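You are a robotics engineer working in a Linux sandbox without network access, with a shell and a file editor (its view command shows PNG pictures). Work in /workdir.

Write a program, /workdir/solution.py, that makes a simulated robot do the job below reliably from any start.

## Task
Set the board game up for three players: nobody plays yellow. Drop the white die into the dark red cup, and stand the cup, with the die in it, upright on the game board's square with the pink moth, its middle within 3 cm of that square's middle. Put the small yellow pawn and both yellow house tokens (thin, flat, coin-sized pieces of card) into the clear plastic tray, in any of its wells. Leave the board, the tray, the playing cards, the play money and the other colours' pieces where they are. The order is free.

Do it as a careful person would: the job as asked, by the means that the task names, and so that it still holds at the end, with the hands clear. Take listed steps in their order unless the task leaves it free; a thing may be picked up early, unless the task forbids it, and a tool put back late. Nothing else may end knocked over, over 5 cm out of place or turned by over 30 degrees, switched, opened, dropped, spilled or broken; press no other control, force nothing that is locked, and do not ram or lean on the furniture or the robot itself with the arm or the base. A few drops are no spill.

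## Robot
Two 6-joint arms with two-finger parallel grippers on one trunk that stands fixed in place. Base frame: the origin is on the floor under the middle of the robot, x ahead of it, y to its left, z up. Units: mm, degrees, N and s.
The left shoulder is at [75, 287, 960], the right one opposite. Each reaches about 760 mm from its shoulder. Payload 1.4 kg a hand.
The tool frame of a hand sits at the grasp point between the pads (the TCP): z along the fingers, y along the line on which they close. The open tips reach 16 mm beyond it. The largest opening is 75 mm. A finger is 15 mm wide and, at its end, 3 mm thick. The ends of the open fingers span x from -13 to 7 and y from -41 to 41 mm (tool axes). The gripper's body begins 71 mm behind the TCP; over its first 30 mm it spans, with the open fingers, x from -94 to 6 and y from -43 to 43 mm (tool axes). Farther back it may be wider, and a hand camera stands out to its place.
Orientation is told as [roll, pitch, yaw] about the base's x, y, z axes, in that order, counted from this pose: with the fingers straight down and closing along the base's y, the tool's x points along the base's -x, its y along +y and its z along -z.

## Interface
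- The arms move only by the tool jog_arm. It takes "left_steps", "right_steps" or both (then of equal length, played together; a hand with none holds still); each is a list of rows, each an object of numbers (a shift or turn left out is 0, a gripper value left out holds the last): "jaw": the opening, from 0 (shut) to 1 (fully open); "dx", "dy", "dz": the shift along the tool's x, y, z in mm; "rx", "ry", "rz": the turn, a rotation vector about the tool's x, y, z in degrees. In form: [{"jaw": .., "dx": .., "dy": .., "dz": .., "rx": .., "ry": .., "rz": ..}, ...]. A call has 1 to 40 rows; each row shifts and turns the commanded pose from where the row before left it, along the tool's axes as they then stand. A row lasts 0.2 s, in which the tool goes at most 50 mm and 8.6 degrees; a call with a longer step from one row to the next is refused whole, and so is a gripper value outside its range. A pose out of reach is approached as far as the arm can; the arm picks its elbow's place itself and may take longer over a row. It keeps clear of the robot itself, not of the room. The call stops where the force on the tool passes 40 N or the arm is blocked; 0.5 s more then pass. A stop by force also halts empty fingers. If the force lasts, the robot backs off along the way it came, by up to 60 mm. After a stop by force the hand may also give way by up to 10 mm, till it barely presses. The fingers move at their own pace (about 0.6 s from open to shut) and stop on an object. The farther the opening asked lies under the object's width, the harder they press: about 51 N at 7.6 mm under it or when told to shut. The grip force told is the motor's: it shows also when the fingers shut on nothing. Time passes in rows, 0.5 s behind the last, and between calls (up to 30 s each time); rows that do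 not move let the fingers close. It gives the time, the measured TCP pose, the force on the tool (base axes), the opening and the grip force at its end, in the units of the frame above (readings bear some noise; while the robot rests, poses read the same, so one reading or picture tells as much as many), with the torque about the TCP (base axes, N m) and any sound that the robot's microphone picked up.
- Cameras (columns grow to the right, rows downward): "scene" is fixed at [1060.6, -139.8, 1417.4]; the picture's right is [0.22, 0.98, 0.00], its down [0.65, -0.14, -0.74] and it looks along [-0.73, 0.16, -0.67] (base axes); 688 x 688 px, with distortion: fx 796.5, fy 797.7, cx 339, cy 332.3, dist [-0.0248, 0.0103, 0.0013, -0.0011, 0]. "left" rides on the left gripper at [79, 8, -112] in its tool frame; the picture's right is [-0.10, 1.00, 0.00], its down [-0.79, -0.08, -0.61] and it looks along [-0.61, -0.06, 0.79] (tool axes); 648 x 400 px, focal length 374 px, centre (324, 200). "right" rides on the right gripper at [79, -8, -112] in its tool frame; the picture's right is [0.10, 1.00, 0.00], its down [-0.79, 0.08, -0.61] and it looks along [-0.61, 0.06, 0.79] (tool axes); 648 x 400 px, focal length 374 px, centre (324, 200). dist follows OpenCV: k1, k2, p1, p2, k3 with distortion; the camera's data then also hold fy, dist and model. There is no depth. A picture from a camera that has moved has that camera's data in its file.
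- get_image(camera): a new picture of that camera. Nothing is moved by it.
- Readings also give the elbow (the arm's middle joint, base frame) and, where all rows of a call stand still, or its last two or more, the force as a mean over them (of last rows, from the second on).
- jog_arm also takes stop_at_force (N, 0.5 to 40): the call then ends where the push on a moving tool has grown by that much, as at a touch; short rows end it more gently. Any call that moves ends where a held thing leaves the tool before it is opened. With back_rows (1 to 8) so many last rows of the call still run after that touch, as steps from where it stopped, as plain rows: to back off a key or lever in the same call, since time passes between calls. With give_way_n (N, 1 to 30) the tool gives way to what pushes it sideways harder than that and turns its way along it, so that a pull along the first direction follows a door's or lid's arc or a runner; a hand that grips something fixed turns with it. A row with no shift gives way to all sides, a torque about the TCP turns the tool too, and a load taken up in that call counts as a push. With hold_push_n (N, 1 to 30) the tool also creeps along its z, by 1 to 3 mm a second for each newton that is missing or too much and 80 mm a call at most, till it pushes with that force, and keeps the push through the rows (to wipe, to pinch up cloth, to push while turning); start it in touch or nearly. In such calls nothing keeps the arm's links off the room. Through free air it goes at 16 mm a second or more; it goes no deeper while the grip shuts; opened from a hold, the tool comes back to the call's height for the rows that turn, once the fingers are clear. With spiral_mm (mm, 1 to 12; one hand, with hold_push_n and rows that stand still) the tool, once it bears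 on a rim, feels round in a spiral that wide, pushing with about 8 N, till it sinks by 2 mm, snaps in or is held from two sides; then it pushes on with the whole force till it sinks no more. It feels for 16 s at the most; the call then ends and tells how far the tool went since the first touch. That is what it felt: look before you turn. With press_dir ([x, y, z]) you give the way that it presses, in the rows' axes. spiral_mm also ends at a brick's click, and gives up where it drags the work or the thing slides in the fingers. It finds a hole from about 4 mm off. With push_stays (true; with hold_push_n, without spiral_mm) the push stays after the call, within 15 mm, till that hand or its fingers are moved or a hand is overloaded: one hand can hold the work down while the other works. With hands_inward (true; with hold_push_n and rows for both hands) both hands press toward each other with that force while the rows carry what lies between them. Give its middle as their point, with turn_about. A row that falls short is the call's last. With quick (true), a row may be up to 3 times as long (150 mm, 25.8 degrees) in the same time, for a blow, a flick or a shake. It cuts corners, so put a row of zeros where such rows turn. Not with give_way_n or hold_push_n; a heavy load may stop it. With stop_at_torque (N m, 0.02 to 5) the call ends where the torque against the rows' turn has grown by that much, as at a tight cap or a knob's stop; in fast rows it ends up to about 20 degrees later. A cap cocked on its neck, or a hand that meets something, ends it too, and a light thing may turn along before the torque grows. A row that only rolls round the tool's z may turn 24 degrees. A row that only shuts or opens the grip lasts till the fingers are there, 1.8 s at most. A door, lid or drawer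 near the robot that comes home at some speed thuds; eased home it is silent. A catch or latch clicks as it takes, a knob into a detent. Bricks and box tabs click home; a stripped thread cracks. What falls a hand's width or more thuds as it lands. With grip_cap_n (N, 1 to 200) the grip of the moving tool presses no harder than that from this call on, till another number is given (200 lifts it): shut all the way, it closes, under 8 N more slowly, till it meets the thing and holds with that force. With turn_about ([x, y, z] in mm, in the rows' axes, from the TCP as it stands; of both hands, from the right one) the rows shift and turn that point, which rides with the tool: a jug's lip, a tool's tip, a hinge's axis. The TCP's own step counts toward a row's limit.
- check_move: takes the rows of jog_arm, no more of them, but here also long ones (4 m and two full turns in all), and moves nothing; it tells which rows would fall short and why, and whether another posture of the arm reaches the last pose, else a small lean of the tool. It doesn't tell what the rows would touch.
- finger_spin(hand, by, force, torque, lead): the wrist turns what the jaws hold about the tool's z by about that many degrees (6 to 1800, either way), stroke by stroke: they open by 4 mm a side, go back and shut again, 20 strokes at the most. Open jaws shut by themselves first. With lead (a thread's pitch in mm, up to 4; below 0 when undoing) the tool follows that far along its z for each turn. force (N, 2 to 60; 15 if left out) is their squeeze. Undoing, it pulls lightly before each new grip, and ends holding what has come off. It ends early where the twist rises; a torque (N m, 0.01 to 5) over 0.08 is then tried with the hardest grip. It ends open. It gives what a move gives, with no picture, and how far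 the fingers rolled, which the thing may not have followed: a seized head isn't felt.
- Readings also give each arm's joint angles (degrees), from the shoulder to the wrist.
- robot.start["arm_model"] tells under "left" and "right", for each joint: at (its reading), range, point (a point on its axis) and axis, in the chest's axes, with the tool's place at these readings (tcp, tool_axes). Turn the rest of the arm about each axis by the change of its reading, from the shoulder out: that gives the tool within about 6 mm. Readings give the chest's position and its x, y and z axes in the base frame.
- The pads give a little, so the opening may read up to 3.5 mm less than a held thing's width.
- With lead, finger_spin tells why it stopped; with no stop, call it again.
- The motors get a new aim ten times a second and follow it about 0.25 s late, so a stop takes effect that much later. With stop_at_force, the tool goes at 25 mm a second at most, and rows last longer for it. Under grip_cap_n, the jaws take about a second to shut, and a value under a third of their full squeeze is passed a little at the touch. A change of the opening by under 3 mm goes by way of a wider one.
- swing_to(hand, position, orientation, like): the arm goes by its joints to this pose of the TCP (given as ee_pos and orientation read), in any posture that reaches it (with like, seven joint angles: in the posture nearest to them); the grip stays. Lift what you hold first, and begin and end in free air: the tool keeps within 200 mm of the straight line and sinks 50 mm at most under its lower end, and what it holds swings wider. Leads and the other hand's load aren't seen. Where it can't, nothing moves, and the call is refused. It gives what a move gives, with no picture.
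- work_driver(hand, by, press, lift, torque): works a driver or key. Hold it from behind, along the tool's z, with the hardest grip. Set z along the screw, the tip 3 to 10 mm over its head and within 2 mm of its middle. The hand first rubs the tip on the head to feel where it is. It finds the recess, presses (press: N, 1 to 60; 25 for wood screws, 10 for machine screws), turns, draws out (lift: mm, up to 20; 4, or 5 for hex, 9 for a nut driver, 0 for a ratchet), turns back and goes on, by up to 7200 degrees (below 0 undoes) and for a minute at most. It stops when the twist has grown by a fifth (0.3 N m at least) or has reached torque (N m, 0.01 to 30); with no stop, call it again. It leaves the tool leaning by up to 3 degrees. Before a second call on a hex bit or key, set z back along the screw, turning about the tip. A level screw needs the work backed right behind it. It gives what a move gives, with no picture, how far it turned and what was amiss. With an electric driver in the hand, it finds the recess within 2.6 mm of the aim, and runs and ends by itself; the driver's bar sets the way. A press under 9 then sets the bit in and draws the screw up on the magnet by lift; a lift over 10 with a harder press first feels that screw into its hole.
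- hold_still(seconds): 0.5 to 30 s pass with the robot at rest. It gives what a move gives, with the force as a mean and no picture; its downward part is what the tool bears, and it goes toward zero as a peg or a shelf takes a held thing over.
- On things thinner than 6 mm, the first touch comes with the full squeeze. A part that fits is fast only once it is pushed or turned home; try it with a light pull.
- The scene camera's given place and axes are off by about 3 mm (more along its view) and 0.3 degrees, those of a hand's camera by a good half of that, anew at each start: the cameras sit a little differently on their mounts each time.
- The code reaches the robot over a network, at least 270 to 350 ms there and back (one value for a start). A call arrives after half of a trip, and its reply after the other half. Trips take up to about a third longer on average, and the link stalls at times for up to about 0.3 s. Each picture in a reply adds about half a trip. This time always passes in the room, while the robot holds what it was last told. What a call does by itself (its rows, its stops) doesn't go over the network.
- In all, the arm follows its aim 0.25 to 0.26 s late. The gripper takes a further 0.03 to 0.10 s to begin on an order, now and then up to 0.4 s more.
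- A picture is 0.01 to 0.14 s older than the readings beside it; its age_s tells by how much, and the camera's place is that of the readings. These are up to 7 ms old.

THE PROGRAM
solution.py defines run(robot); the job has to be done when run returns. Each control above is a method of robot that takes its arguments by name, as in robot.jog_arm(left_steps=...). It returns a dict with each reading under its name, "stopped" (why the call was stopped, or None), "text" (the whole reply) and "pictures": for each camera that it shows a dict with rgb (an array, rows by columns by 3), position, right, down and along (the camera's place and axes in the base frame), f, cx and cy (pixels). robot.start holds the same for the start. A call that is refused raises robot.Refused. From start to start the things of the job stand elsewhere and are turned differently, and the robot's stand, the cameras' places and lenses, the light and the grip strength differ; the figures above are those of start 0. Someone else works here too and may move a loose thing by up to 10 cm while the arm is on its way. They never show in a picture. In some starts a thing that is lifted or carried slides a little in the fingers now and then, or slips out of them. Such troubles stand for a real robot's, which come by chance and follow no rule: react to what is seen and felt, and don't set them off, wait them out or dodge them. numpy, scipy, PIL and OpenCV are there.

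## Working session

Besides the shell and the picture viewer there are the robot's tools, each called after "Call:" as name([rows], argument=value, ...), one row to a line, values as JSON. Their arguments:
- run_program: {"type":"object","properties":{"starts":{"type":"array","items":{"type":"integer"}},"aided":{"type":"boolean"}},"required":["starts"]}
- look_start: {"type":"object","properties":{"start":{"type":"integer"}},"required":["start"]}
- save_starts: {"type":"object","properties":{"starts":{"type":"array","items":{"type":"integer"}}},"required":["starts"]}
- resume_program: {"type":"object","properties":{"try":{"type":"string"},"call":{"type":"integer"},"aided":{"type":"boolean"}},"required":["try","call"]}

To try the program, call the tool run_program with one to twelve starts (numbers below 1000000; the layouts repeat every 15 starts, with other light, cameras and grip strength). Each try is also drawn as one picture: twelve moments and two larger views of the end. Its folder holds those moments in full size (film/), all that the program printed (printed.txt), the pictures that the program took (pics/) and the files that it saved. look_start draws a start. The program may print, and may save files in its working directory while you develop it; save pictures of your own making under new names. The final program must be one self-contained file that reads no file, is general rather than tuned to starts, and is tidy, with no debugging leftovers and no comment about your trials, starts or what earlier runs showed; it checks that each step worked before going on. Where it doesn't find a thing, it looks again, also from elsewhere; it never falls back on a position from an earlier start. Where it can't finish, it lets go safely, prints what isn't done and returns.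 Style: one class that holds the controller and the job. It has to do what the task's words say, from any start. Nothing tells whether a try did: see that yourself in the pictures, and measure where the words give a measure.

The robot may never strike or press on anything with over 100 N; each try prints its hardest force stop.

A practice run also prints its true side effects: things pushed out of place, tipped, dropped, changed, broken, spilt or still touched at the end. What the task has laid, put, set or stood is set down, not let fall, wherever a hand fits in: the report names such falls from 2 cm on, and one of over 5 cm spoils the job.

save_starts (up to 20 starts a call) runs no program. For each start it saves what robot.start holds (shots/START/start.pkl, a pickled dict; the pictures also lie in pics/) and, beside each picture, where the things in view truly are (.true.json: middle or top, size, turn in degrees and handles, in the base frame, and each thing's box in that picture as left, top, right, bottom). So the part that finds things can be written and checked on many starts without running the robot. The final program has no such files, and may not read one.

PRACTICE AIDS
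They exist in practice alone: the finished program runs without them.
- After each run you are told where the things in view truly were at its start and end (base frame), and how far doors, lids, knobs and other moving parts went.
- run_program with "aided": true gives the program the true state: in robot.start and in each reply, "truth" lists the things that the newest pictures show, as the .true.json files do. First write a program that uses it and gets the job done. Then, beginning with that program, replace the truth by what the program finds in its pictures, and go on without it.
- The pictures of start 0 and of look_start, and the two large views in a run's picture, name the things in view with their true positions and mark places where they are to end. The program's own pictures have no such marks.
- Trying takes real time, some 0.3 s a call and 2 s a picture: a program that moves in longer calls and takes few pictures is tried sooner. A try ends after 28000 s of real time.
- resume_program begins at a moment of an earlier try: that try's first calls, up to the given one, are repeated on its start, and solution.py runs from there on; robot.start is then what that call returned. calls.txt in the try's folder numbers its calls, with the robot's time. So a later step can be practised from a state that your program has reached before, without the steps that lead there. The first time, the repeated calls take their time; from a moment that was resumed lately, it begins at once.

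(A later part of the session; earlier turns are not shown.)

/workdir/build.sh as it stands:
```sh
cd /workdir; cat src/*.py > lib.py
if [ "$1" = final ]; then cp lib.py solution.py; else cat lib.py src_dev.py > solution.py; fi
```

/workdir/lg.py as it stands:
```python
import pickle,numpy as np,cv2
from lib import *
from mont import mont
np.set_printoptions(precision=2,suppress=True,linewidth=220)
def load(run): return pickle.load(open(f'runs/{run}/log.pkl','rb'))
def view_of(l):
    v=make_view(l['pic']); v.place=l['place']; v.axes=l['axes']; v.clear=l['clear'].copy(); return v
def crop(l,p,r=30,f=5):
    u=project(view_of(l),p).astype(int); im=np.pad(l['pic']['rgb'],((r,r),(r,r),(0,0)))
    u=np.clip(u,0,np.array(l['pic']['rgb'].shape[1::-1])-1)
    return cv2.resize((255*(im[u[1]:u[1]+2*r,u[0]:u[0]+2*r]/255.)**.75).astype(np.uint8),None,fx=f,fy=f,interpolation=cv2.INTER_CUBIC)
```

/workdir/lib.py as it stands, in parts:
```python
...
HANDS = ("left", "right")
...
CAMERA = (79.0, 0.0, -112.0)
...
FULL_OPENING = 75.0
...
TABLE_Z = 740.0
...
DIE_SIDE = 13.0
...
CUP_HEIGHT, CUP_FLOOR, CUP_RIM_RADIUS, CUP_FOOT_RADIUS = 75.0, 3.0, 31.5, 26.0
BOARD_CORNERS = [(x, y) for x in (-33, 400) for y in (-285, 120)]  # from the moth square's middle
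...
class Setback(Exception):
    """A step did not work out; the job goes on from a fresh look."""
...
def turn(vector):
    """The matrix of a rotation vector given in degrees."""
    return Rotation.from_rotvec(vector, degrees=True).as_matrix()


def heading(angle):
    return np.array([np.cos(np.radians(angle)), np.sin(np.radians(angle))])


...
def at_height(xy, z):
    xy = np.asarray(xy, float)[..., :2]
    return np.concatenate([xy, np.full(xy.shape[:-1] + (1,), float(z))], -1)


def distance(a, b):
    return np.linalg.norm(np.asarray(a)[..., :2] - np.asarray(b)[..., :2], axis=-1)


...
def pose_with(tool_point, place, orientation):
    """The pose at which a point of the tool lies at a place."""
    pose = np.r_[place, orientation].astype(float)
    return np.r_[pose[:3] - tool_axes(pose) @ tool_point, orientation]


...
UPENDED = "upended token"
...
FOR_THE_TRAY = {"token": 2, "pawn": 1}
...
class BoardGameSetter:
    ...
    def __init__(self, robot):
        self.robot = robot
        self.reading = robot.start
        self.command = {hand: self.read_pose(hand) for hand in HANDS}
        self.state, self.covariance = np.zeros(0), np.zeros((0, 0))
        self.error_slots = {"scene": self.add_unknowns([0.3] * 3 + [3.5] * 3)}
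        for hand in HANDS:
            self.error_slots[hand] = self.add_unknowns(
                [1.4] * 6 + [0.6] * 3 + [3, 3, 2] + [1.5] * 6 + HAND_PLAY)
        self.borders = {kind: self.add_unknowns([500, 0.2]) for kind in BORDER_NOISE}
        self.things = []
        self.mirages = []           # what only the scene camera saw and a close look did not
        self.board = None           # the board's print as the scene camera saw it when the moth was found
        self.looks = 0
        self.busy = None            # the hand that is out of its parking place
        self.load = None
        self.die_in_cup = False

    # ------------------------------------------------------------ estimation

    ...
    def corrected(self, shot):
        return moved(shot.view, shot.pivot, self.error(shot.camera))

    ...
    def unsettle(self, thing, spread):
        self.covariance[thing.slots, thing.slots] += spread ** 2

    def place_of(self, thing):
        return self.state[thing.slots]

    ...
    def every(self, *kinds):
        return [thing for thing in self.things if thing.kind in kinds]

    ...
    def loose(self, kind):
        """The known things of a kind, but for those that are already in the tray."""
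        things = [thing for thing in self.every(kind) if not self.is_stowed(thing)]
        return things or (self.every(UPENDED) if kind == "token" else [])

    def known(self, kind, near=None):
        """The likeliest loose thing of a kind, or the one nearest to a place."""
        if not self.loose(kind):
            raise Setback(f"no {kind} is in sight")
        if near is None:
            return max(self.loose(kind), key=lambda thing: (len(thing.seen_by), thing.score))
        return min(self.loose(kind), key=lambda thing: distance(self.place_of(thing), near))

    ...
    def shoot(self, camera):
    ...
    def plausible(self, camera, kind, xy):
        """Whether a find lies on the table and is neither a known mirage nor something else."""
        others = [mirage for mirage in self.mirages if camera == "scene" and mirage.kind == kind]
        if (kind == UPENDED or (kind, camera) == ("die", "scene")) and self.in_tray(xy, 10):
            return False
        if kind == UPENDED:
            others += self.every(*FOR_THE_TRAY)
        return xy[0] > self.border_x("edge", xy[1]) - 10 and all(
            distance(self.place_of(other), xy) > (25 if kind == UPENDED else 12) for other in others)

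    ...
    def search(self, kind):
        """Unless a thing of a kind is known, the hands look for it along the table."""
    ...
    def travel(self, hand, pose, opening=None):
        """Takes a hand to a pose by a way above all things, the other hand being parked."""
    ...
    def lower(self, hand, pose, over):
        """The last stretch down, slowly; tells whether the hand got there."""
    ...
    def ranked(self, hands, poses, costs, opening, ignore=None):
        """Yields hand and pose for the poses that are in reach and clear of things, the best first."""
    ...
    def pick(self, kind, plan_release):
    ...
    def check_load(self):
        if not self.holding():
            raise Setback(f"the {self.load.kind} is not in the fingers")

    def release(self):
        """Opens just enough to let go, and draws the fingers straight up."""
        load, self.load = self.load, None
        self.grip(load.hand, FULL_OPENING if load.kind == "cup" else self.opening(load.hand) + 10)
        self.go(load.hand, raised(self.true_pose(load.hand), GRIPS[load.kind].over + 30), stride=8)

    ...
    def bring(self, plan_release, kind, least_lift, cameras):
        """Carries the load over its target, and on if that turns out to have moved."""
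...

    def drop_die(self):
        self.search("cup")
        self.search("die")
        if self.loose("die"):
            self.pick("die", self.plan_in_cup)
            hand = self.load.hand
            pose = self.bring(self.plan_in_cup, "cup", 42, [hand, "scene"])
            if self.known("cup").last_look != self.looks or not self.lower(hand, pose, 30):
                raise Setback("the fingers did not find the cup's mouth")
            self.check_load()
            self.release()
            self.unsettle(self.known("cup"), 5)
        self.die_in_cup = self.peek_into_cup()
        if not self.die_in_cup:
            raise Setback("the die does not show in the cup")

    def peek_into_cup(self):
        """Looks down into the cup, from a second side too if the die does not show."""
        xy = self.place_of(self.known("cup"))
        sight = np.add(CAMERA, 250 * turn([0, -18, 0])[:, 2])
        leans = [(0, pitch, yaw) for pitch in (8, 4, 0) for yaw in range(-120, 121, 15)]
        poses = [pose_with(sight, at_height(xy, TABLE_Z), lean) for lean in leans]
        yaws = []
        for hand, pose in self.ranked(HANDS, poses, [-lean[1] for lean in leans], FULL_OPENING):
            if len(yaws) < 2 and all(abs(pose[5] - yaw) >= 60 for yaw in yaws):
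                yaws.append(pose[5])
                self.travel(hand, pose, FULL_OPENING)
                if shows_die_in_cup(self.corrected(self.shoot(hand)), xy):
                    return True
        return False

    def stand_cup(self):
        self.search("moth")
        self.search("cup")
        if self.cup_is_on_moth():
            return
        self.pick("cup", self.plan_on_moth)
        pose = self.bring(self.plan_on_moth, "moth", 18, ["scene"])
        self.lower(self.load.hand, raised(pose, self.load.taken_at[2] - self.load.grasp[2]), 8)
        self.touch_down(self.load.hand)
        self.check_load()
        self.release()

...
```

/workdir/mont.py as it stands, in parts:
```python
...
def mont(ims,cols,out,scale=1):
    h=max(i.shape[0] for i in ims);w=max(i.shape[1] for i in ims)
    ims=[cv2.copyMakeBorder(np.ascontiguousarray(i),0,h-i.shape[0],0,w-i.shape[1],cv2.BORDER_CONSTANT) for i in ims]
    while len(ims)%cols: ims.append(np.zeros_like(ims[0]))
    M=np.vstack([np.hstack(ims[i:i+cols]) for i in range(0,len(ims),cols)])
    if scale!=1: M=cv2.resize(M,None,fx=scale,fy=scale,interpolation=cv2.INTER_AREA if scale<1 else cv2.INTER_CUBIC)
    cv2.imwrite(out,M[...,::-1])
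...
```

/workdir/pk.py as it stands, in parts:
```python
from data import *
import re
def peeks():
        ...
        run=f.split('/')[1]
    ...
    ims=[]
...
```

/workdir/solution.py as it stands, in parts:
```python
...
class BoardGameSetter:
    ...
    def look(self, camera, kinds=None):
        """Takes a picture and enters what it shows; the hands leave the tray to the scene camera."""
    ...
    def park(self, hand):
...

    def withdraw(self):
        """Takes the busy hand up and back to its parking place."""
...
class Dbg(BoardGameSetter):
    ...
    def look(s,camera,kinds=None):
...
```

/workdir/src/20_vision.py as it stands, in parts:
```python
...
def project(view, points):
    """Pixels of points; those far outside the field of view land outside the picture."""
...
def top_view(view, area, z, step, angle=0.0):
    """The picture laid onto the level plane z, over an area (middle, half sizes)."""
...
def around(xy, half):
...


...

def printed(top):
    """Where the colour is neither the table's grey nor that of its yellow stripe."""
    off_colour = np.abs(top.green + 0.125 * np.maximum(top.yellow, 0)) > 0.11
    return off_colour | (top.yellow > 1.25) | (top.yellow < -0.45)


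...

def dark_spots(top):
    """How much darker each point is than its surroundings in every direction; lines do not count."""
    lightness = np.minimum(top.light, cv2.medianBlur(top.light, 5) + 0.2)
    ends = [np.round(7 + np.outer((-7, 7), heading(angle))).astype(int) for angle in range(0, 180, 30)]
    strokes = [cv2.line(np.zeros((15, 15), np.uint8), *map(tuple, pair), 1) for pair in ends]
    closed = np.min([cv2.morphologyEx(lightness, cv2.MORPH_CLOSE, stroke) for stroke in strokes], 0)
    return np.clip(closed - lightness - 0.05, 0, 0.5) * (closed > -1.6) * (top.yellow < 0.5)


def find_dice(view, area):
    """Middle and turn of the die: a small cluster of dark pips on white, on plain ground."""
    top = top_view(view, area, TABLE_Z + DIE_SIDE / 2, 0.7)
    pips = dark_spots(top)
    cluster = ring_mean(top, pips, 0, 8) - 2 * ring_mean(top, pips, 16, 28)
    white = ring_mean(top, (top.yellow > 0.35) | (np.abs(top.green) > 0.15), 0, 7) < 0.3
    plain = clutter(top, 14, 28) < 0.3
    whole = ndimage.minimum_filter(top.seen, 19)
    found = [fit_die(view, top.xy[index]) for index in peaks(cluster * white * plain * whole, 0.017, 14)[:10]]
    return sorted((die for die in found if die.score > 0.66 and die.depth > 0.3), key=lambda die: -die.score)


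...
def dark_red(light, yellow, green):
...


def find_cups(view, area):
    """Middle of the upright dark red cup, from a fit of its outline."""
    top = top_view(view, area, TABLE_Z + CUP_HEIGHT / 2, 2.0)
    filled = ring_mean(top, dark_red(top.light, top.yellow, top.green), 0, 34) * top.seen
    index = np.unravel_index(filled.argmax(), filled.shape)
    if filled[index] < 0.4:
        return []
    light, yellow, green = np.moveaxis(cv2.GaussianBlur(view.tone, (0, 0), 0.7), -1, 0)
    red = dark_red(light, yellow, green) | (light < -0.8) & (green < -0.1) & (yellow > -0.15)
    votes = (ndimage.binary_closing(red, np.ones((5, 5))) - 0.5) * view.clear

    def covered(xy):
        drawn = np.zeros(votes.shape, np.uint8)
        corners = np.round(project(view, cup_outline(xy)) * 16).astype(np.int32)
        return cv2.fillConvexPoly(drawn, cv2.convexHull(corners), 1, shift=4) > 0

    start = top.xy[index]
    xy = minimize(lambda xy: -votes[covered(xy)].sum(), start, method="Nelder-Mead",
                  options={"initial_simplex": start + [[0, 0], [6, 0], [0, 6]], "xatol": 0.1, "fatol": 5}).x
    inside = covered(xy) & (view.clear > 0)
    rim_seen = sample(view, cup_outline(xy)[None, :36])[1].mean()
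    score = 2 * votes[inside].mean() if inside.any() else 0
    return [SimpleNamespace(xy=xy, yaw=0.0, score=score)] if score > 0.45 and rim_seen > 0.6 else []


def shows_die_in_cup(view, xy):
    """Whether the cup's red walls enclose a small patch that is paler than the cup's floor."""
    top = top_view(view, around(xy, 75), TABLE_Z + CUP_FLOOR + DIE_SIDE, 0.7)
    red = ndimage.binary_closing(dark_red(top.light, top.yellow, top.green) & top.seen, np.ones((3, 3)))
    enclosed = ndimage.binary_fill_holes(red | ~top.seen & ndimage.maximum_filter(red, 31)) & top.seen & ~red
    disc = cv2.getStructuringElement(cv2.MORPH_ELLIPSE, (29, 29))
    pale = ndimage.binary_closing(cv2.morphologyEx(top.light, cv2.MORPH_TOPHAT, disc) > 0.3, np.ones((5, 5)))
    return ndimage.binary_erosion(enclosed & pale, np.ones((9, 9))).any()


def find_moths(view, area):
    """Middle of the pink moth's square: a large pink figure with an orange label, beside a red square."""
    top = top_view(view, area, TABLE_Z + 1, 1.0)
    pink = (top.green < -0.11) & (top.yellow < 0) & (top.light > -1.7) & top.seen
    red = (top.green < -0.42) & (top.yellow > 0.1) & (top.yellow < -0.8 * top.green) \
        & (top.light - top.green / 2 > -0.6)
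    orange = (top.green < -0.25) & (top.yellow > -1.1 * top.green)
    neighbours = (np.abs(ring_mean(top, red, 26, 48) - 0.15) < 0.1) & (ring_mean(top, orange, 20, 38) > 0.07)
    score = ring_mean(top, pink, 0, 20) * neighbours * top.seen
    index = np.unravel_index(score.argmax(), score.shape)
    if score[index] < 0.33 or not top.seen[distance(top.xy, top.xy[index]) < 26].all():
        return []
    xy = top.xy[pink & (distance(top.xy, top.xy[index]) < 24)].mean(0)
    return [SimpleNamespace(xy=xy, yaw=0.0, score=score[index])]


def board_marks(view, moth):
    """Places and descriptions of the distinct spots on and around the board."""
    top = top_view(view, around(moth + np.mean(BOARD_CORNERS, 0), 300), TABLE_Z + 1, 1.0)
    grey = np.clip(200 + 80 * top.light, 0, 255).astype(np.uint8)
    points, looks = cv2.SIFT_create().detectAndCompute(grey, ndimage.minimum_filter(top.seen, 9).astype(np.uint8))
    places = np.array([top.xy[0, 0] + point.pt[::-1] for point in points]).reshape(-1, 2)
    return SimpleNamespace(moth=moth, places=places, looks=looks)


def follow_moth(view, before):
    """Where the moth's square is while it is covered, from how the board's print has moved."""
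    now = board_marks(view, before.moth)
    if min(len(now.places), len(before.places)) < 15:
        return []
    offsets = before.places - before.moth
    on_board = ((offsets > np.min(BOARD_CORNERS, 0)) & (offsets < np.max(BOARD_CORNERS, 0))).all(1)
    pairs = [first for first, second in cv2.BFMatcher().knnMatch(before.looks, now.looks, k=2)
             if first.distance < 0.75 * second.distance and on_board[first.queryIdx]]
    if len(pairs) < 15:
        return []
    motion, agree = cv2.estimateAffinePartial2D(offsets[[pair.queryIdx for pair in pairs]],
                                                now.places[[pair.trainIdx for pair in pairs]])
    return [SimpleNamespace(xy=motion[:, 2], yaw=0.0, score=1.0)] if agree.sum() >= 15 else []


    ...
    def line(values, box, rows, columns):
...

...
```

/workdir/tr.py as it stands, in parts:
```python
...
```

View /workdir/v/m.png

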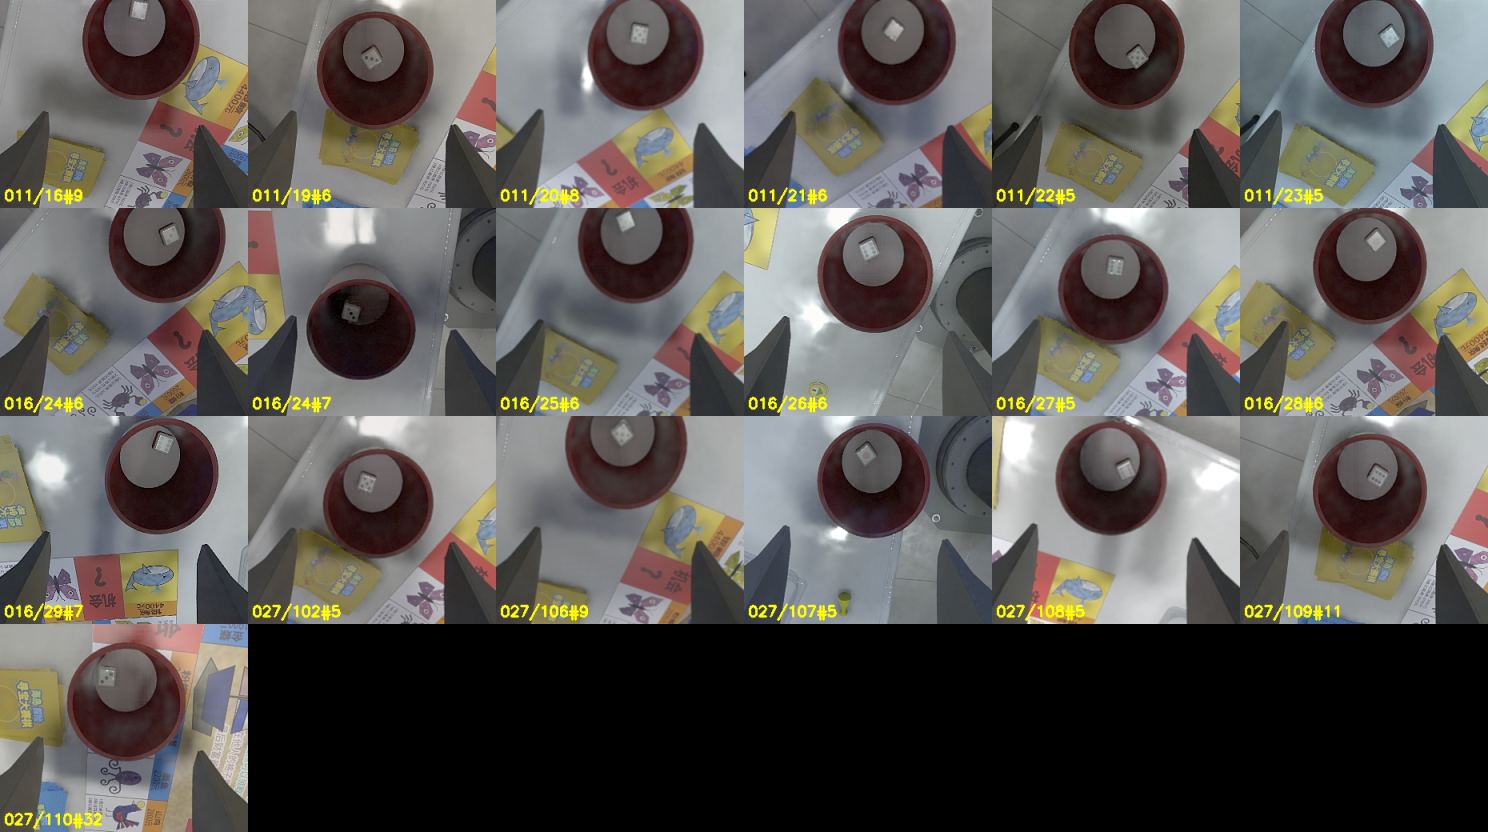

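```bash
cd /workdir && python - <<'EOF'
p='src/20_vision.py'; s=open(p).read()
old=s[s.index('    red = ndimage.binary_closing(dark_red(top.light, top.yellow, top.green) & top.seen'):s.index('    disc = cv2.getStructuringElement(cv2.MORPH_ELLIPSE, (29, 29))')]
new='''    red = ndimage.binary_closing(dark_red(top.light, top.yellow, top.green) & top.seen, np.ones((3, 3)))
    broad = ndimage.binary_opening(red, np.ones((7, 7))).astype(np.uint8)
    outlines = cv2.findContours(broad, cv2.RETR_EXTERNAL, cv2.CHAIN_APPROX_SIMPLE)[0]
    if not outlines:
        return False
    cup = cv2.fillConvexPoly(np.zeros_like(broad), cv2.convexHull(max(outlines, key=cv2.contourArea)), 1)
    enclosed = (cup > 0) & top.seen & ~red
'''
s=s.replace(old,new)
s=s.replace("if die.score > 0.66 and die.depth > 0.3)","if die.score > 0.75 and die.depth > 0.3)")
s=s.replace('''def board_marks(view, moth):''','''def on_board(moth, xy, margin=0):
    return (np.abs(xy - moth - np.mean(BOARD_CORNERS, 0)) - margin < np.ptp(BOARD_CORNERS, axis=0) / 2).all(-1)


def board_marks(view, moth):''')
s=s.replace('''    offsets = before.places - before.moth
    on_board = ((offsets > np.min(BOARD_CORNERS, 0)) & (offsets < np.max(BOARD_CORNERS, 0))).all(1)
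''','''    offsets, usable = before.places - before.moth, on_board(before.moth, before.places)
''').replace("and on_board[first.queryIdx]]","and usable[first.queryIdx]]")
open(p,'w').write(s)

p='src/40_ctrl.py'; s=open(p).read()
s=s.replace('''        self.die_in_cup = False

''','''        self.die_released = False
        self.die_in_cup = False

''',1)
s=s.replace('''        if kind == UPENDED:
            others += self.every(*FOR_THE_TRAY)
''','''        if kind in ("die", UPENDED) and any(on_board(self.place_of(moth), xy, 8) for moth in self.every("moth")):
            return False
        if kind == UPENDED:
            others += self.every(*FOR_THE_TRAY)
''')
a=s.index('    def drop_die(self):'); b=s.index('    def stand_cup(self):')
s=s[:a]+'''    def drop_die(self):
        self.search("cup")
        if self.die_released and self.peek_into_cup():
            return
        self.search("die")
        if self.loose("die"):
            self.pick("die", self.plan_in_cup)
            self.die_released = False
            hand = self.load.hand
            pose = self.bring(self.plan_in_cup, "cup", 42, [hand, "scene"])
            if self.known("cup").last_look != self.looks or not self.lower(hand, pose, 30):
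                raise Setback("the fingers did not find the cup's mouth")
            self.check_load()
            self.release()
            self.die_released = True
            self.unsettle(self.known("cup"), 5)
        if not self.peek_into_cup():
            raise Setback("the die does not show in the cup")

    def peek_into_cup(self):
        """Looks down into the cup, from up to three sides; notes and tells whether the die shows."""
        xy = self.place_of(self.known("cup"))
        sight = np.add(CAMERA, 250 * turn([0, -20, 0])[:, 2])
        leans = [(0, pitch, yaw) for pitch in (8, 4, 0) for yaw in range(-120, 121, 15)]
        poses = [pose_with(sight, at_height(xy, TABLE_Z), lean) for lean in leans]
        yaws = []
        for hand, pose in self.ranked(HANDS, poses, [-lean[1] for lean in leans], FULL_OPENING):
            if not self.die_in_cup and len(yaws) < 3 and all(abs(pose[5] - yaw) >= 45 for yaw in yaws):
                yaws.append(pose[5])
                with suppress(Setback):
                    self.travel(hand, pose, FULL_OPENING)
                self.die_in_cup = shows_die_in_cup(self.corrected(self.shoot(hand)), xy)
        return self.die_in_cup

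'''+s[b:]
open(p,'w').write(s)
EOF
sh build.sh; cat > pk2.py <<'EOF'
from pk import *
import lib
for name,e,cup,pose,nxt in peeks():
    v=view_of(e); r=shows_die_in_cup(v,cup)
    # paint the die out: everything pale inside the cup's floor becomes the floor's median
    F=find_cups(v,around(cup,120)); xy=F[0].xy
    m=np.zeros(v.clear.shape,np.uint8); c=heading(np.arange(0,360,10)).T
    cv2.fillConvexPoly(m,cv2.convexHull(project(v,at_height(xy+27*c,TABLE_Z+75)).astype(np.int32)),1)
    red=dark_red(*np.moveaxis(v.tone,-1,0)); fl=(m>0)&~red
    v.tone[fl]=np.median(v.tone[fl],0)
    print(name,r,'painted',shows_die_in_cup(v,cup))
EOF
python pk2.py
```

```text
011/16#9 True painted False
011/19#6 True painted True
011/20#8 True painted True
011/21#6 True painted False
011/22#5 True painted True
011/23#5 True painted True
016/24#6 True painted True
016/24#7 True painted True
016/25#6 True painted False
016/26#6 True painted True
016/27#5 True painted True
016/28#6 True painted True
016/29#7 True painted False
027/102#5 True painted True
027/106#9 True painted False
027/107#5 True painted True
027/108#5 True painted True
027/109#11 True painted True
027/110#32 True painted True
```

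```bash
cd /workdir && cat > pk2.py <<'EOF'
from pk import *
import inspect,lib
src=inspect.getsource(lib.shows_die_in_cup).replace('    return ndimage.binary_erosion(enclosed & pale, np.ones((9, 9))).any()','    return top,enclosed,pale,ndimage.binary_erosion(enclosed & pale, np.ones((9, 9)))').replace('def shows_die_in_cup','def dbg')
exec(src)
ims=[]
for name,e,cup,pose,nxt in peeks():
    v=view_of(e); top,enc,pale,er=dbg(v,cup)
    g=np.clip(230+90*top.light,0,255).astype(np.uint8); im=np.dstack([g]*3); im[enc,2]=255; im[enc&pale,1]=255; im[er]=(255,0,0)
    n=ndimage.label(er)[1]
    cv2.putText(im,f'{name} {n}',(2,12),0,.45,(255,255,0),1); ims.append(im)
mont(ims,7,'v/m.png',1)
EOF
python pk2.py
```

```text
(no output)
```

View /workdir/v/m.png

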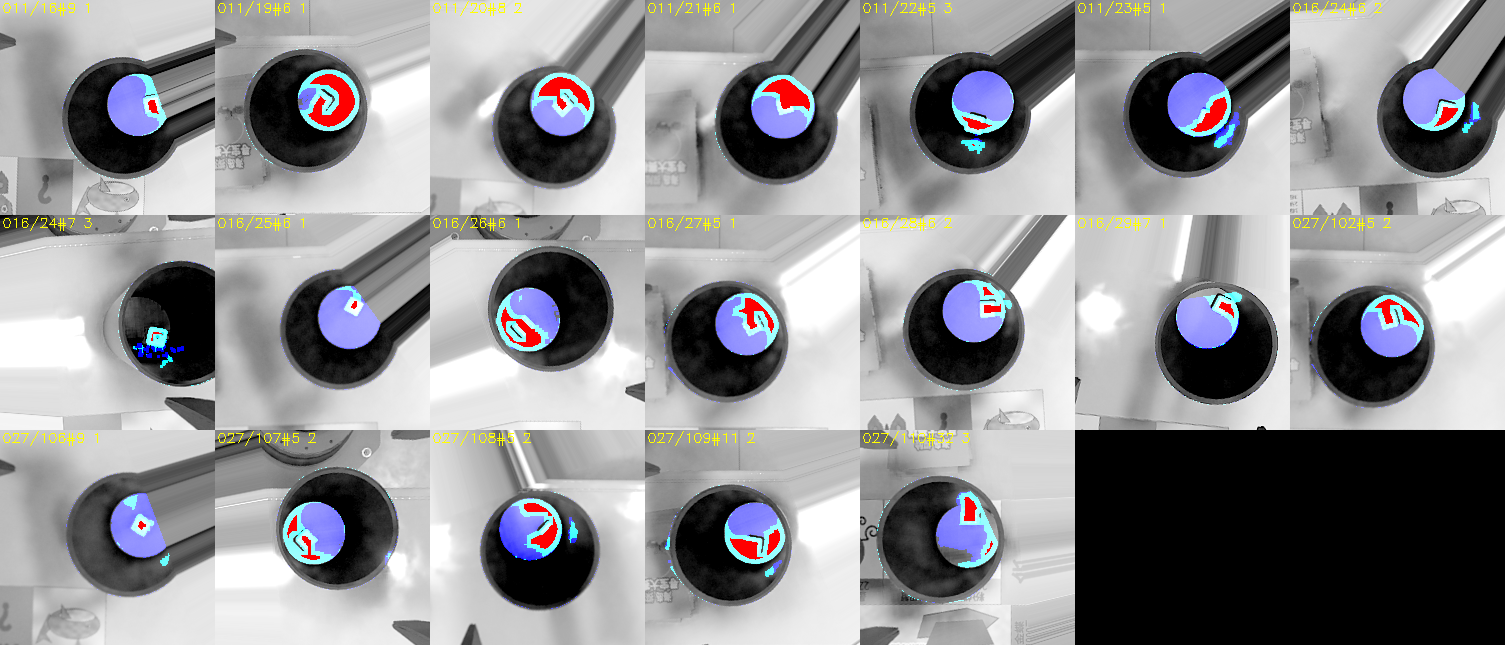

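```bash
cd /workdir && cat > exp7.py <<'EOF'

def _only_peek(s):
    for hand in HANDS: s.park(hand)
    s.look("scene"); s.search("cup")
    print('EMPTY', s.peek_into_cup()); s.withdraw()
Dbg.set_up=_only_peek
EOF
sh build.sh; cat exp7.py >> solution.py
```

```text
(no output)
```

Call:
run_program(starts=[24,19,106,108], aided=true)

```text
start 24: the program ran to its end; ended at 30 s after 12 calls; force stops 0; side effects: none; picture: runs/028_start24/film.png
truly, at the start (base frame, mm): die middle [373.0, 34.0, 746.0], turned 127.0 degrees; dice cup middle [400.0, -86.0, 778.0], turned 66.0 degrees; pink moth square top [495.0, -169.0, 741.0], turned -90.0 degrees; yellow pawn middle [375.0, 103.0, 745.0], turned -90.0 degrees; clear game tray middle [568.0, 180.0, 753.0], turned 175.0 degrees; yellow house token middle [394.0, 333.0, 740.0], turned 99.0 degrees; yellow house token middle [401.0, 214.0, 740.0], turned 69.0 degrees; yellow-backed silver whale card middle [403.0, -197.0, 746.0]; yellow-backed golden moth card middle [400.0, -197.0, 744.0]; yellow-backed white egret card middle [403.0, -197.0, 745.0]; yellow-backed night moth card middle [399.0, -197.0, 743.0]; yellow-backed red crane card middle [402.0, -198.0, 745.0]; yellow-backed sand crab card middle [397.0, -199.0, 742.0]; yellow-backed purple crab card middle [393.0, -199.0, 740.0]; yellow-backed turtle card middle [395.0, -201.0, 741.0]; yellow-backed speckled hen card middle [401.0, -200.0, 744.0]
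truly, at the end (base frame, mm): die middle [373.0, 34.0, 746.0], turned 127.0 degrees; dice cup middle [400.0, -86.0, 778.0], turned 66.0 degrees; pink moth square top [495.0, -169.0, 741.0], turned -90.0 degrees; yellow pawn middle [375.0, 103.0, 745.0], turned -90.0 degrees; clear game tray middle [568.0, 180.0, 753.0], turned 175.0 degrees; yellow house token middle [394.0, 333.0, 740.0], turned 99.0 degrees; yellow house token middle [401.0, 214.0, 740.0], turned 69.0 degrees; blue-backed golden carp card middle [404.0, -302.0, 746.0]; blue-backed golden pheasant card middle [407.0, -303.0, 745.0]; blue-backed pink moth card middle [399.0, -297.0, 740.0]; blue-backed squid card middle [400.0, -307.0, 741.0]; blue-backed green carp card middle [407.0, -298.0, 745.0]; blue-backed blue whale card middle [402.0, -293.0, 741.0]; blue-backed yellow fish card middle [403.0, -309.0, 742.0]; blue-backed red beetle card middle [405.0, -307.0, 743.0]; blue-backed brown snail card middle [407.0, -306.0, 744.0]

start 19: the program ran to its end; ended at 33 s after 14 calls; force stops 0; side effects: none; picture: runs/028_start19/film.png
truly, at the start (base frame, mm): die middle [449.0, 37.0, 746.0], turned -177.0 degrees; dice cup middle [476.0, -171.0, 778.0], turned -174.0 degrees; pink moth square top [595.0, -219.0, 741.0], turned -90.0 degrees; yellow pawn middle [475.0, 53.0, 745.0], turned -90.0 degrees; clear game tray middle [672.0, 171.0, 753.0], turned 134.0 degrees; yellow house token middle [488.0, 227.0, 740.0], turned 43.0 degrees; yellow house token middle [453.0, 185.0, 740.0], turned -43.0 degrees; yellow-backed purple crab card middle [493.0, -249.0, 740.0]; yellow-backed golden moth card middle [500.0, -247.0, 744.0]; yellow-backed sand crab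 card middle [497.0, -249.0, 742.0]; yellow-backed night moth card middle [499.0, -247.0, 743.0]; yellow-backed turtle card middle [495.0, -251.0, 741.0]; yellow-backed silver whale card middle [503.0, -247.0, 746.0]; yellow-backed white egret card middle [503.0, -247.0, 745.0]; yellow-backed red crane card middle [502.0, -248.0, 745.0]; yellow-backed speckled hen card middle [501.0, -250.0, 744.0]
truly, at the end (base frame, mm): die middle [449.0, 37.0, 746.0], turned -177.0 degrees; dice cup middle [476.0, -171.0, 778.0], turned -174.0 degrees; pink moth square top [595.0, -219.0, 741.0], turned -90.0 degrees; yellow pawn middle [475.0, 53.0, 745.0], turned -90.0 degrees; clear game tray middle [672.0, 171.0, 753.0], turned 134.0 degrees; yellow house token middle [488.0, 227.0, 740.0], turned 43.0 degrees; yellow house token middle [453.0, 185.0, 740.0], turned -43.0 degrees; yellow-backed purple crab card middle [493.0, -249.0, 740.0]; yellow-backed turtle card middle [495.0, -251.0, 741.0]; yellow-backed sand crab card middle [497.0, -249.0, 742.0]; yellow-backed golden moth card middle [500.0, -247.0, 744.0]; yellow-backed night moth card middle [499.0, -247.0, 743.0]; yellow-backed speckled hen card middle [501.0, -250.0, 744.0]; yellow-backed red crane card middle [502.0, -248.0, 745.0]; yellow-backed silver whale card middle [503.0, -247.0, 746.0]; blue-backed pink moth card middle [499.0, -347.0, 740.0]

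start 106: the program ran to its end; ended at 22 s after 8 calls; force stops 0; side effects: none; picture: runs/028_start106/film.png
truly, at the start (base frame, mm): die middle [457.0, 16.0, 746.0], turned 163.0 degrees; dice cup middle [468.0, -107.0, 778.0], turned 98.0 degrees; pink moth square top [545.0, -219.0, 741.0], turned -90.0 degrees; yellow pawn middle [425.0, 53.0, 745.0], turned -90.0 degrees; clear game tray middle [612.0, 191.0, 753.0], turned 126.0 degrees; yellow house token middle [407.0, 153.0, 740.0], turned 81.0 degrees; yellow house token middle [412.0, 309.0, 740.0], turned 82.0 degrees; yellow-backed golden moth card middle [450.0, -247.0, 744.0]; yellow-backed purple crab card middle [443.0, -249.0, 740.0]; yellow-backed night moth card middle [449.0, -247.0, 743.0]; yellow-backed silver whale card middle [453.0, -247.0, 746.0]; yellow-backed sand crab card middle [447.0, -249.0, 742.0]; yellow-backed red crane card middle [452.0, -248.0, 745.0]; yellow-backed turtle card middle [445.0, -251.0, 741.0]; yellow-backed speckled hen card middle [451.0, -250.0, 744.0]; yellow-backed starfish card middle [456.0, -253.0, 742.0]
truly, at the end (base frame, mm): die middle [457.0, 16.0, 746.0], turned 163.0 degrees; dice cup middle [468.0, -107.0, 778.0], turned 98.0 degrees; pink moth square top [545.0, -219.0, 741.0], turned -90.0 degrees; yellow pawn middle [425.0, 53.0, 745.0], turned -90.0 degrees; clear game tray middle [612.0, 191.0, 753.0], turned 126.0 degrees; yellow house token middle [407.0, 153.0, 740.0], turned 81.0 degrees; yellow house token middle [412.0, 309.0, 740.0], turned 82.0 degrees; yellow-backed purple crab card middle [443.0, -249.0, 740.0]; yellow-backed turtle card middle [445.0, -251.0, 741.0]; yellow-backed sand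 crab card middle [447.0, -249.0, 742.0]; yellow-backed golden moth card middle [450.0, -247.0, 744.0]; yellow-backed night moth card middle [449.0, -247.0, 743.0]; yellow-backed speckled hen card middle [451.0, -250.0, 744.0]; yellow-backed silver whale card middle [453.0, -247.0, 746.0]; yellow-backed red crane card middle [452.0, -248.0, 745.0]; blue-backed golden carp card middle [454.0, -352.0, 746.0]

start 108: the program ran to its end; ended at 29 s after 14 calls; force stops 0; side effects: none; picture: runs/028_start108/film.png
truly, at the start (base frame, mm): die middle [383.0, -22.0, 746.0], turned 19.0 degrees; dice cup middle [365.0, -142.0, 778.0], turned 155.0 degrees; pink moth square top [495.0, -219.0, 741.0], turned -90.0 degrees; yellow pawn middle [375.0, 53.0, 745.0], turned -90.0 degrees; clear game tray middle [562.0, 87.0, 753.0], turned -1.0 degrees; yellow house token middle [406.0, 180.0, 740.0], turned -148.0 degrees; yellow house token middle [400.0, 359.0, 740.0], turned -128.0 degrees; yellow-backed silver whale card middle [403.0, -247.0, 746.0]; yellow-backed golden moth card middle [400.0, -247.0, 744.0]; yellow-backed white egret card middle [403.0, -247.0, 745.0]; yellow-backed night moth card middle [399.0, -247.0, 743.0]; yellow-backed red crane card middle [402.0, -248.0, 745.0]; yellow-backed sand crab card middle [397.0, -249.0, 742.0]; yellow-backed purple crab card middle [393.0, -249.0, 740.0]; yellow-backed turtle card middle [395.0, -251.0, 741.0]; yellow-backed speckled hen card middle [401.0, -250.0, 744.0]
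truly, at the end (base frame, mm): die middle [383.0, -22.0, 746.0], turned 19.0 degrees; dice cup middle [365.0, -142.0, 778.0], turned 155.0 degrees; pink moth square top [495.0, -219.0, 741.0], turned -90.0 degrees; yellow pawn middle [375.0, 53.0, 745.0], turned -90.0 degrees; clear game tray middle [562.0, 87.0, 753.0], turned -1.0 degrees; yellow house token middle [406.0, 180.0, 740.0], turned -148.0 degrees; yellow house token middle [400.0, 359.0, 740.0], turned -128.0 degrees; yellow-backed turtle card middle [395.0, -251.0, 741.0]; yellow-backed purple crab card middle [393.0, -249.0, 740.0]; yellow-backed sand crab card middle [397.0, -249.0, 742.0]; yellow-backed golden moth card middle [400.0, -247.0, 744.0]; blue-backed golden carp card middle [404.0, -352.0, 746.0]; yellow-backed silver whale card middle [403.0, -247.0, 746.0]; yellow-backed red crane card middle [402.0, -248.0, 745.0]; yellow-backed night moth card middle [399.0, -247.0, 743.0]; yellow-backed speckled hen card middle [401.0, -250.0, 744.0]
```

```bash
cd /workdir && grep -h -E "^\[|EMPTY|STOP" runs/028*/dev.txt; cat > pk3.py <<'EOF'
from data import *
import inspect,lib
src=inspect.getsource(lib.shows_die_in_cup).replace('    return ndimage.binary_erosion(enclosed & pale, np.ones((9, 9))).any()','    return top,enclosed,pale,ndimage.binary_erosion(enclosed & pale, np.ones((9, 9)))').replace('def shows_die_in_cup','def dbg')
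exec(src)
ims=[]
for run in sorted(glob.glob('runs/028*')):
    for e in load(run[5:])[1:]:
        cup=[p for k,p in e['things'] if k=='cup'][0]
        v=view_of(e); top,enc,pale,er=dbg(v,cup)
        g=np.clip(230+90*top.light,0,255).astype(np.uint8); im=np.dstack([g]*3); im[enc,2]=255; im[enc&pale,1]=255; im[er]=(255,0,0)
        ims.append(np.vstack([cv2.resize((255*(e['pic']['rgb']/255.)**.6).astype(np.uint8)[:260,194:454],im.shape[:2]),im]))
mont(ims,7,'v/m.png',1)
EOF
python pk3.py
```

```text
[1 scene t=2.9] 
[2 right t=16.6] [ 471. -126.  866.   -0.    8.  -75.]
EMPTY True
[1 scene t=3.0] 
[2 right t=15.5] [ 374. -143.  866.   -0.    8.    0.]
[3 right t=19.6] [ 371. -148.  862.   -1.    8.  -45.]
[4 right t=25.1] [ 373. -133.  867.    0.    8.   45.]
EMPTY True
[1 scene t=2.8] 
[2 right t=15.7] [ 478. -184.  867.    0.    7.  -75.]
[3 right t=23.9] [ 469. -163.  860.    1.    8.  120.]
[4 right t=27.9] [ 479. -160.  868.   -1.    8.   76.]
EMPTY False
[1 scene t=2.7] 
[2 right t=15.3] [ 408. -102.  867.    0.    8.  -45.]
[3 right t=22.5] [398. -83. 859.   1.   8. 104.]
EMPTY True
```

View /workdir/v/m.png

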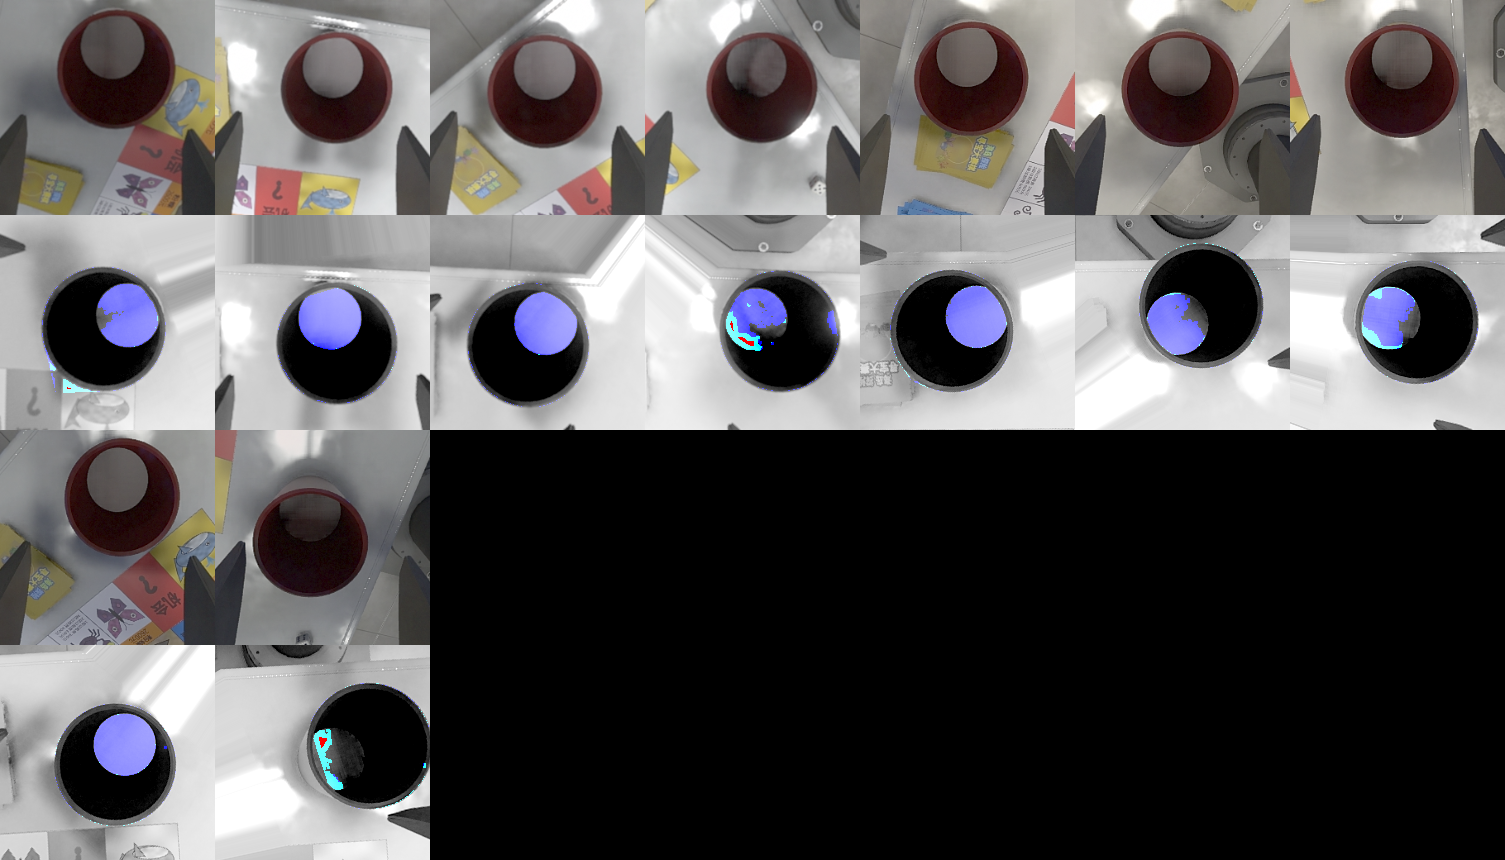

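```bash
cd /workdir && python - <<'EOF'
p='src/20_vision.py'; s=open(p).read()
a=s.index('def dark_spots(top):'); b=s.index('def find_dice(')
s=s[:a]+s[b:]
s=s.replace('''def printed(top):''','''def spots_filled(image, reach):
    """The image with its dark spots filled in, up to a radius in pixels; dark lines stay."""
    ends = [np.round(reach + np.outer((-reach, reach), heading(angle))).astype(int) for angle in range(0, 180, 30)]
    strokes = [cv2.line(np.zeros((2 * reach + 1,) * 2, np.uint8), *map(tuple, pair), 1) for pair in ends]
    return np.min([cv2.morphologyEx(image, cv2.MORPH_CLOSE, stroke) for stroke in strokes], 0)


def printed(top):''',1)
s=s.replace('''    pips = dark_spots(top)
''','''    lightness = np.minimum(top.light, cv2.medianBlur(top.light, 5) + 0.2)
    filled = spots_filled(lightness, 7)
    pips = np.clip(filled - lightness - 0.05, 0, 0.5) * (filled > -1.6) * (top.yellow < 0.5)
''')
s=s.replace("votes = (ndimage.binary_closing(red, np.ones((5, 5))) - 0.5) * view.clear","votes = (ndimage.binary_fill_holes(ndimage.binary_closing(red, np.ones((5, 5)))) - 0.5) * view.clear")
open(p,'w').write(s)
EOF
sh build.sh; cat > pk4.py <<'EOF'
from pk import *
def measure(view,xy):
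    F=find_cups(view,around(xy,120))
    if not F: return None,None,None
    top=top_view(view,around(F[0].xy,45),TABLE_Z+CUP_FLOOR+DIE_SIDE,0.7)
    light=cv2.morphologyEx(cv2.GaussianBlur(top.light,(0,0),1),cv2.MORPH_CLOSE,np.ones((7,7)))
    pale=light+spots_filled(-light,18)
    core=cv2.erode(pale,cv2.getStructuringElement(cv2.MORPH_ELLIPSE,(9,9)))*(distance(top.xy,F[0].xy)<24)*top.seen
    g=lambda a:np.dstack([np.clip(a,0,255).astype(np.uint8)]*3)
    return core.max(),F[0].score,np.vstack([g(230+90*top.light),g(pale*400)])
ims=[]
S=[(n,e,c) for n,e,c,_,_ in peeks() if n[:3]!='028']+[('neg '+run[5:],e,[p for k,p in e['things'] if k=='cup'][0]) for run in sorted(glob.glob('runs/028*')) for e in load(run[5:])[1:]]
for n,e,c in S:
    m,s,im=measure(view_of(e),c); print(n,m and round(float(m),2),s and round(s,2))
    if m is not None: ims.append(im)
mont(ims,10,'v/m.png',1)
EOF
python pk4.py
```

```text
011/16#9 0.76 0.76
011/19#6 0.29 1.0
011/20#8 0.57 0.68
011/21#6 0.73 0.73
011/22#5 0.43 0.98
011/23#5 0.75 0.53
016/24#6 0.58 0.69
016/24#7 0.92 0.88
016/25#6 0.81 0.6
016/26#6 0.56 1.0
016/27#5 0.37 1.0
016/28#6 0.72 0.99
016/29#7 0.52 1.0
027/102#5 0.41 0.99
027/106#9 0.66 0.74
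027/107#5 0.55 1.0
027/108#5 0.37 0.96
027/109#11 0.35 0.99
027/110#32 0.33 1.0
neg 028_start106 0.03 1.0
neg 028_start108 0.07 0.96
neg 028_start108 0.01 0.97
neg 028_start108 0.11 0.94
neg 028_start19 -0.0 1.0
neg 028_start19 -0.0 0.98
neg 028_start19 0.1 1.0
neg 028_start24 0.08 1.0
neg 028_start24 0.0 0.92
```

View /workdir/v/m.png

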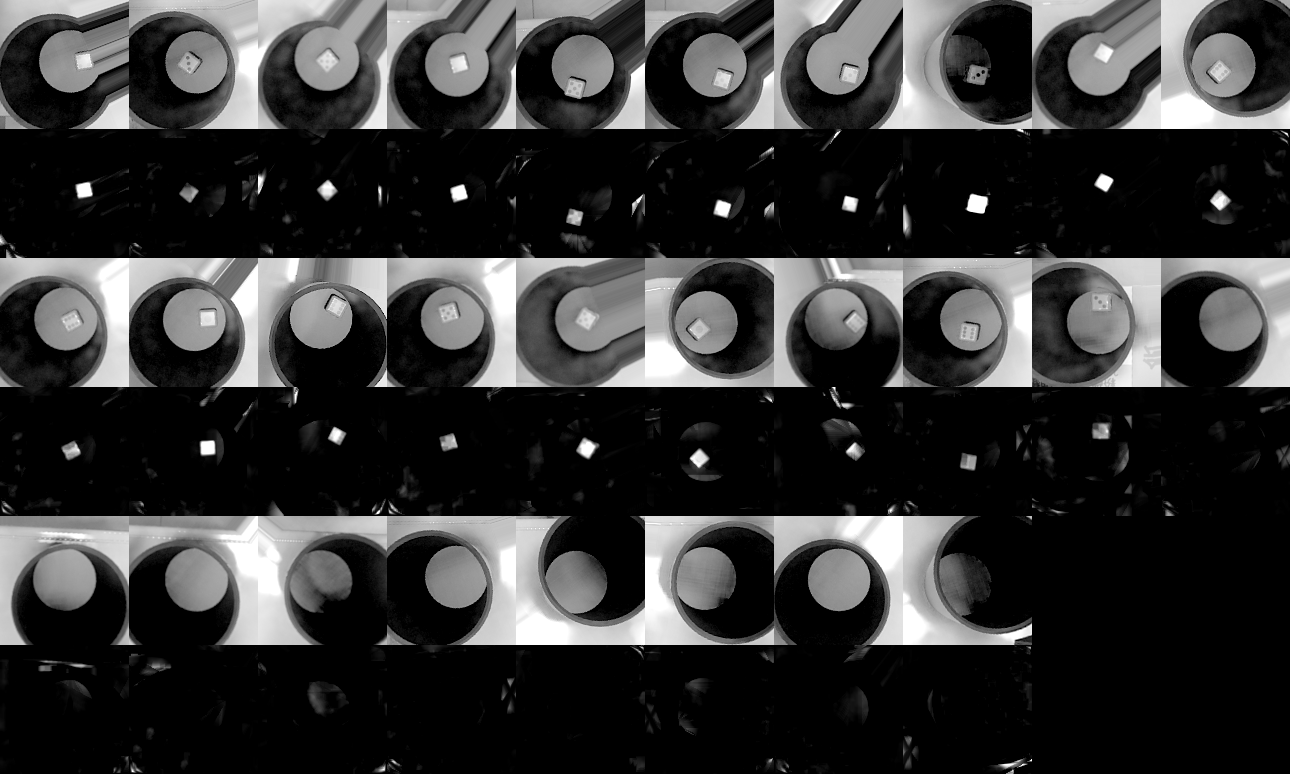

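```bash
cd /workdir && python - <<'EOF'
p='src/20_vision.py'; s=open(p).read()
a=s.index('def shows_die_in_cup('); b=s.index('def find_moths(')
s=s[:a]+'''def shows_die_in_cup(view, near):
    """Whether a pale spot of the die's size shows on the floor of the cup."""
    for cup in find_cups(view, around(near, 120)):
        top = top_view(view, around(cup.xy, 45), TABLE_Z + CUP_FLOOR + DIE_SIDE, 0.7)
        light = ndimage.grey_closing(cv2.GaussianBlur(top.light, (0, 0), 1), 7)
        pale = cv2.erode(light + spots_filled(-light, 18), cv2.getStructuringElement(cv2.MORPH_ELLIPSE, (9, 9)))
        return bool((pale * top.seen)[distance(top.xy, cup.xy) < CUP_FOOT_RADIUS - 2].max() > 0.2)
    return False


'''+s[b:]
open(p,'w').write(s)
EOF
sh build.sh; cat > pk5.py <<'EOF'
from pk import *
S=[(n,e,c) for n,e,c,_,_ in peeks() if n[:3]!='028']+[('neg '+run[5:],e,[p for k,p in e['things'] if k=='cup'][0]) for run in sorted(glob.glob('runs/028*')) for e in load(run[5:])[1:]]
print([(n[:3],shows_die_in_cup(view_of(e),c)) for n,e,c in S])
EOF
export OMP_NUM_THREADS=1 OPENBLAS_NUM_THREADS=1; python pk5.py; time python t8.py
```

```text
[('011', True), ('011', True), ('011', True), ('011', True), ('011', True), ('011', True), ('016', True), ('016', True), ('016', True), ('016', True), ('016', True), ('016', True), ('016', True), ('027', True), ('027', True), ('027', True), ('027', True), ('027', True), ('027', True), ('neg', False), ('neg', False), ('neg', False), ('neg', False), ('neg', False), ('neg', False), ('neg', False), ('neg', False), ('neg', False)]
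 282 lowest [('011/23#20s', 0.46), ('011/23#5r', 0.53), ('016/25#6r', 0.6), ('011/20#8r', 0.68), ('016/24#6r', 0.69), ('011/21#6r', 0.73), ('011/16#9r', 0.76), ('009/0#8r', 0.8), ('009/0#4r', 0.82), ('016/27#4r', 0.82)] 0.9340931213071122
 err [-0.6  -1.35] [3.64 5.67] [('016/24#5l', '[ -3. -24.]'), ('011/20#2l', '[ -9. -22.]'), ('016/24#8s', '[ -9. -20.]'), ('011/21#8r', '[10. 18.]'), ('011/16#8l', '[  0. -20.]'), ('011/16#4l', '[  6. -19.]')]
 miss ['011/23#15s', '016/24#2l', '016/24#4l']
 false [('016/24#4l', 0.92, '[ 398. -112.]')]
m 106 lowest [('016/28#10s', 0.34), ('016/26#10s', 0.38), ('011/21#10s', 0.38), ('009/3#9s', 0.39), ('009/2#14s', 0.41), ('25', 0.44), ('016/25#7s', 0.44), ('016/24#11s', 0.45), ('016/25#1s', 0.45), ('011/20#8r', 0.45)] 0.5801902
 err [-0.75 -0.24] [4.18 5.22] [('016/24#8s', '[ -6. -17.]'), ('011/20#8r', '[-13.   5.]'), ('011/21#1s', '[-12.  -7.]'), ('011/21#10s', '[ 2. 13.]'), ('12', '[-11.  -6.]'), ('53', '[-8. -9.]')]
 miss ['009/2#2l', '009/2#5l', '009/2#9l', '011/22#2l']
 false [('011/20#10r', 0.48, '[-25.   8.]', np.False_)]
real	1m57.788s
user	3m28.063s
sys	0m11.861s
```

```bash
cd /workdir && sh build.sh
```

```text
(no output)
```

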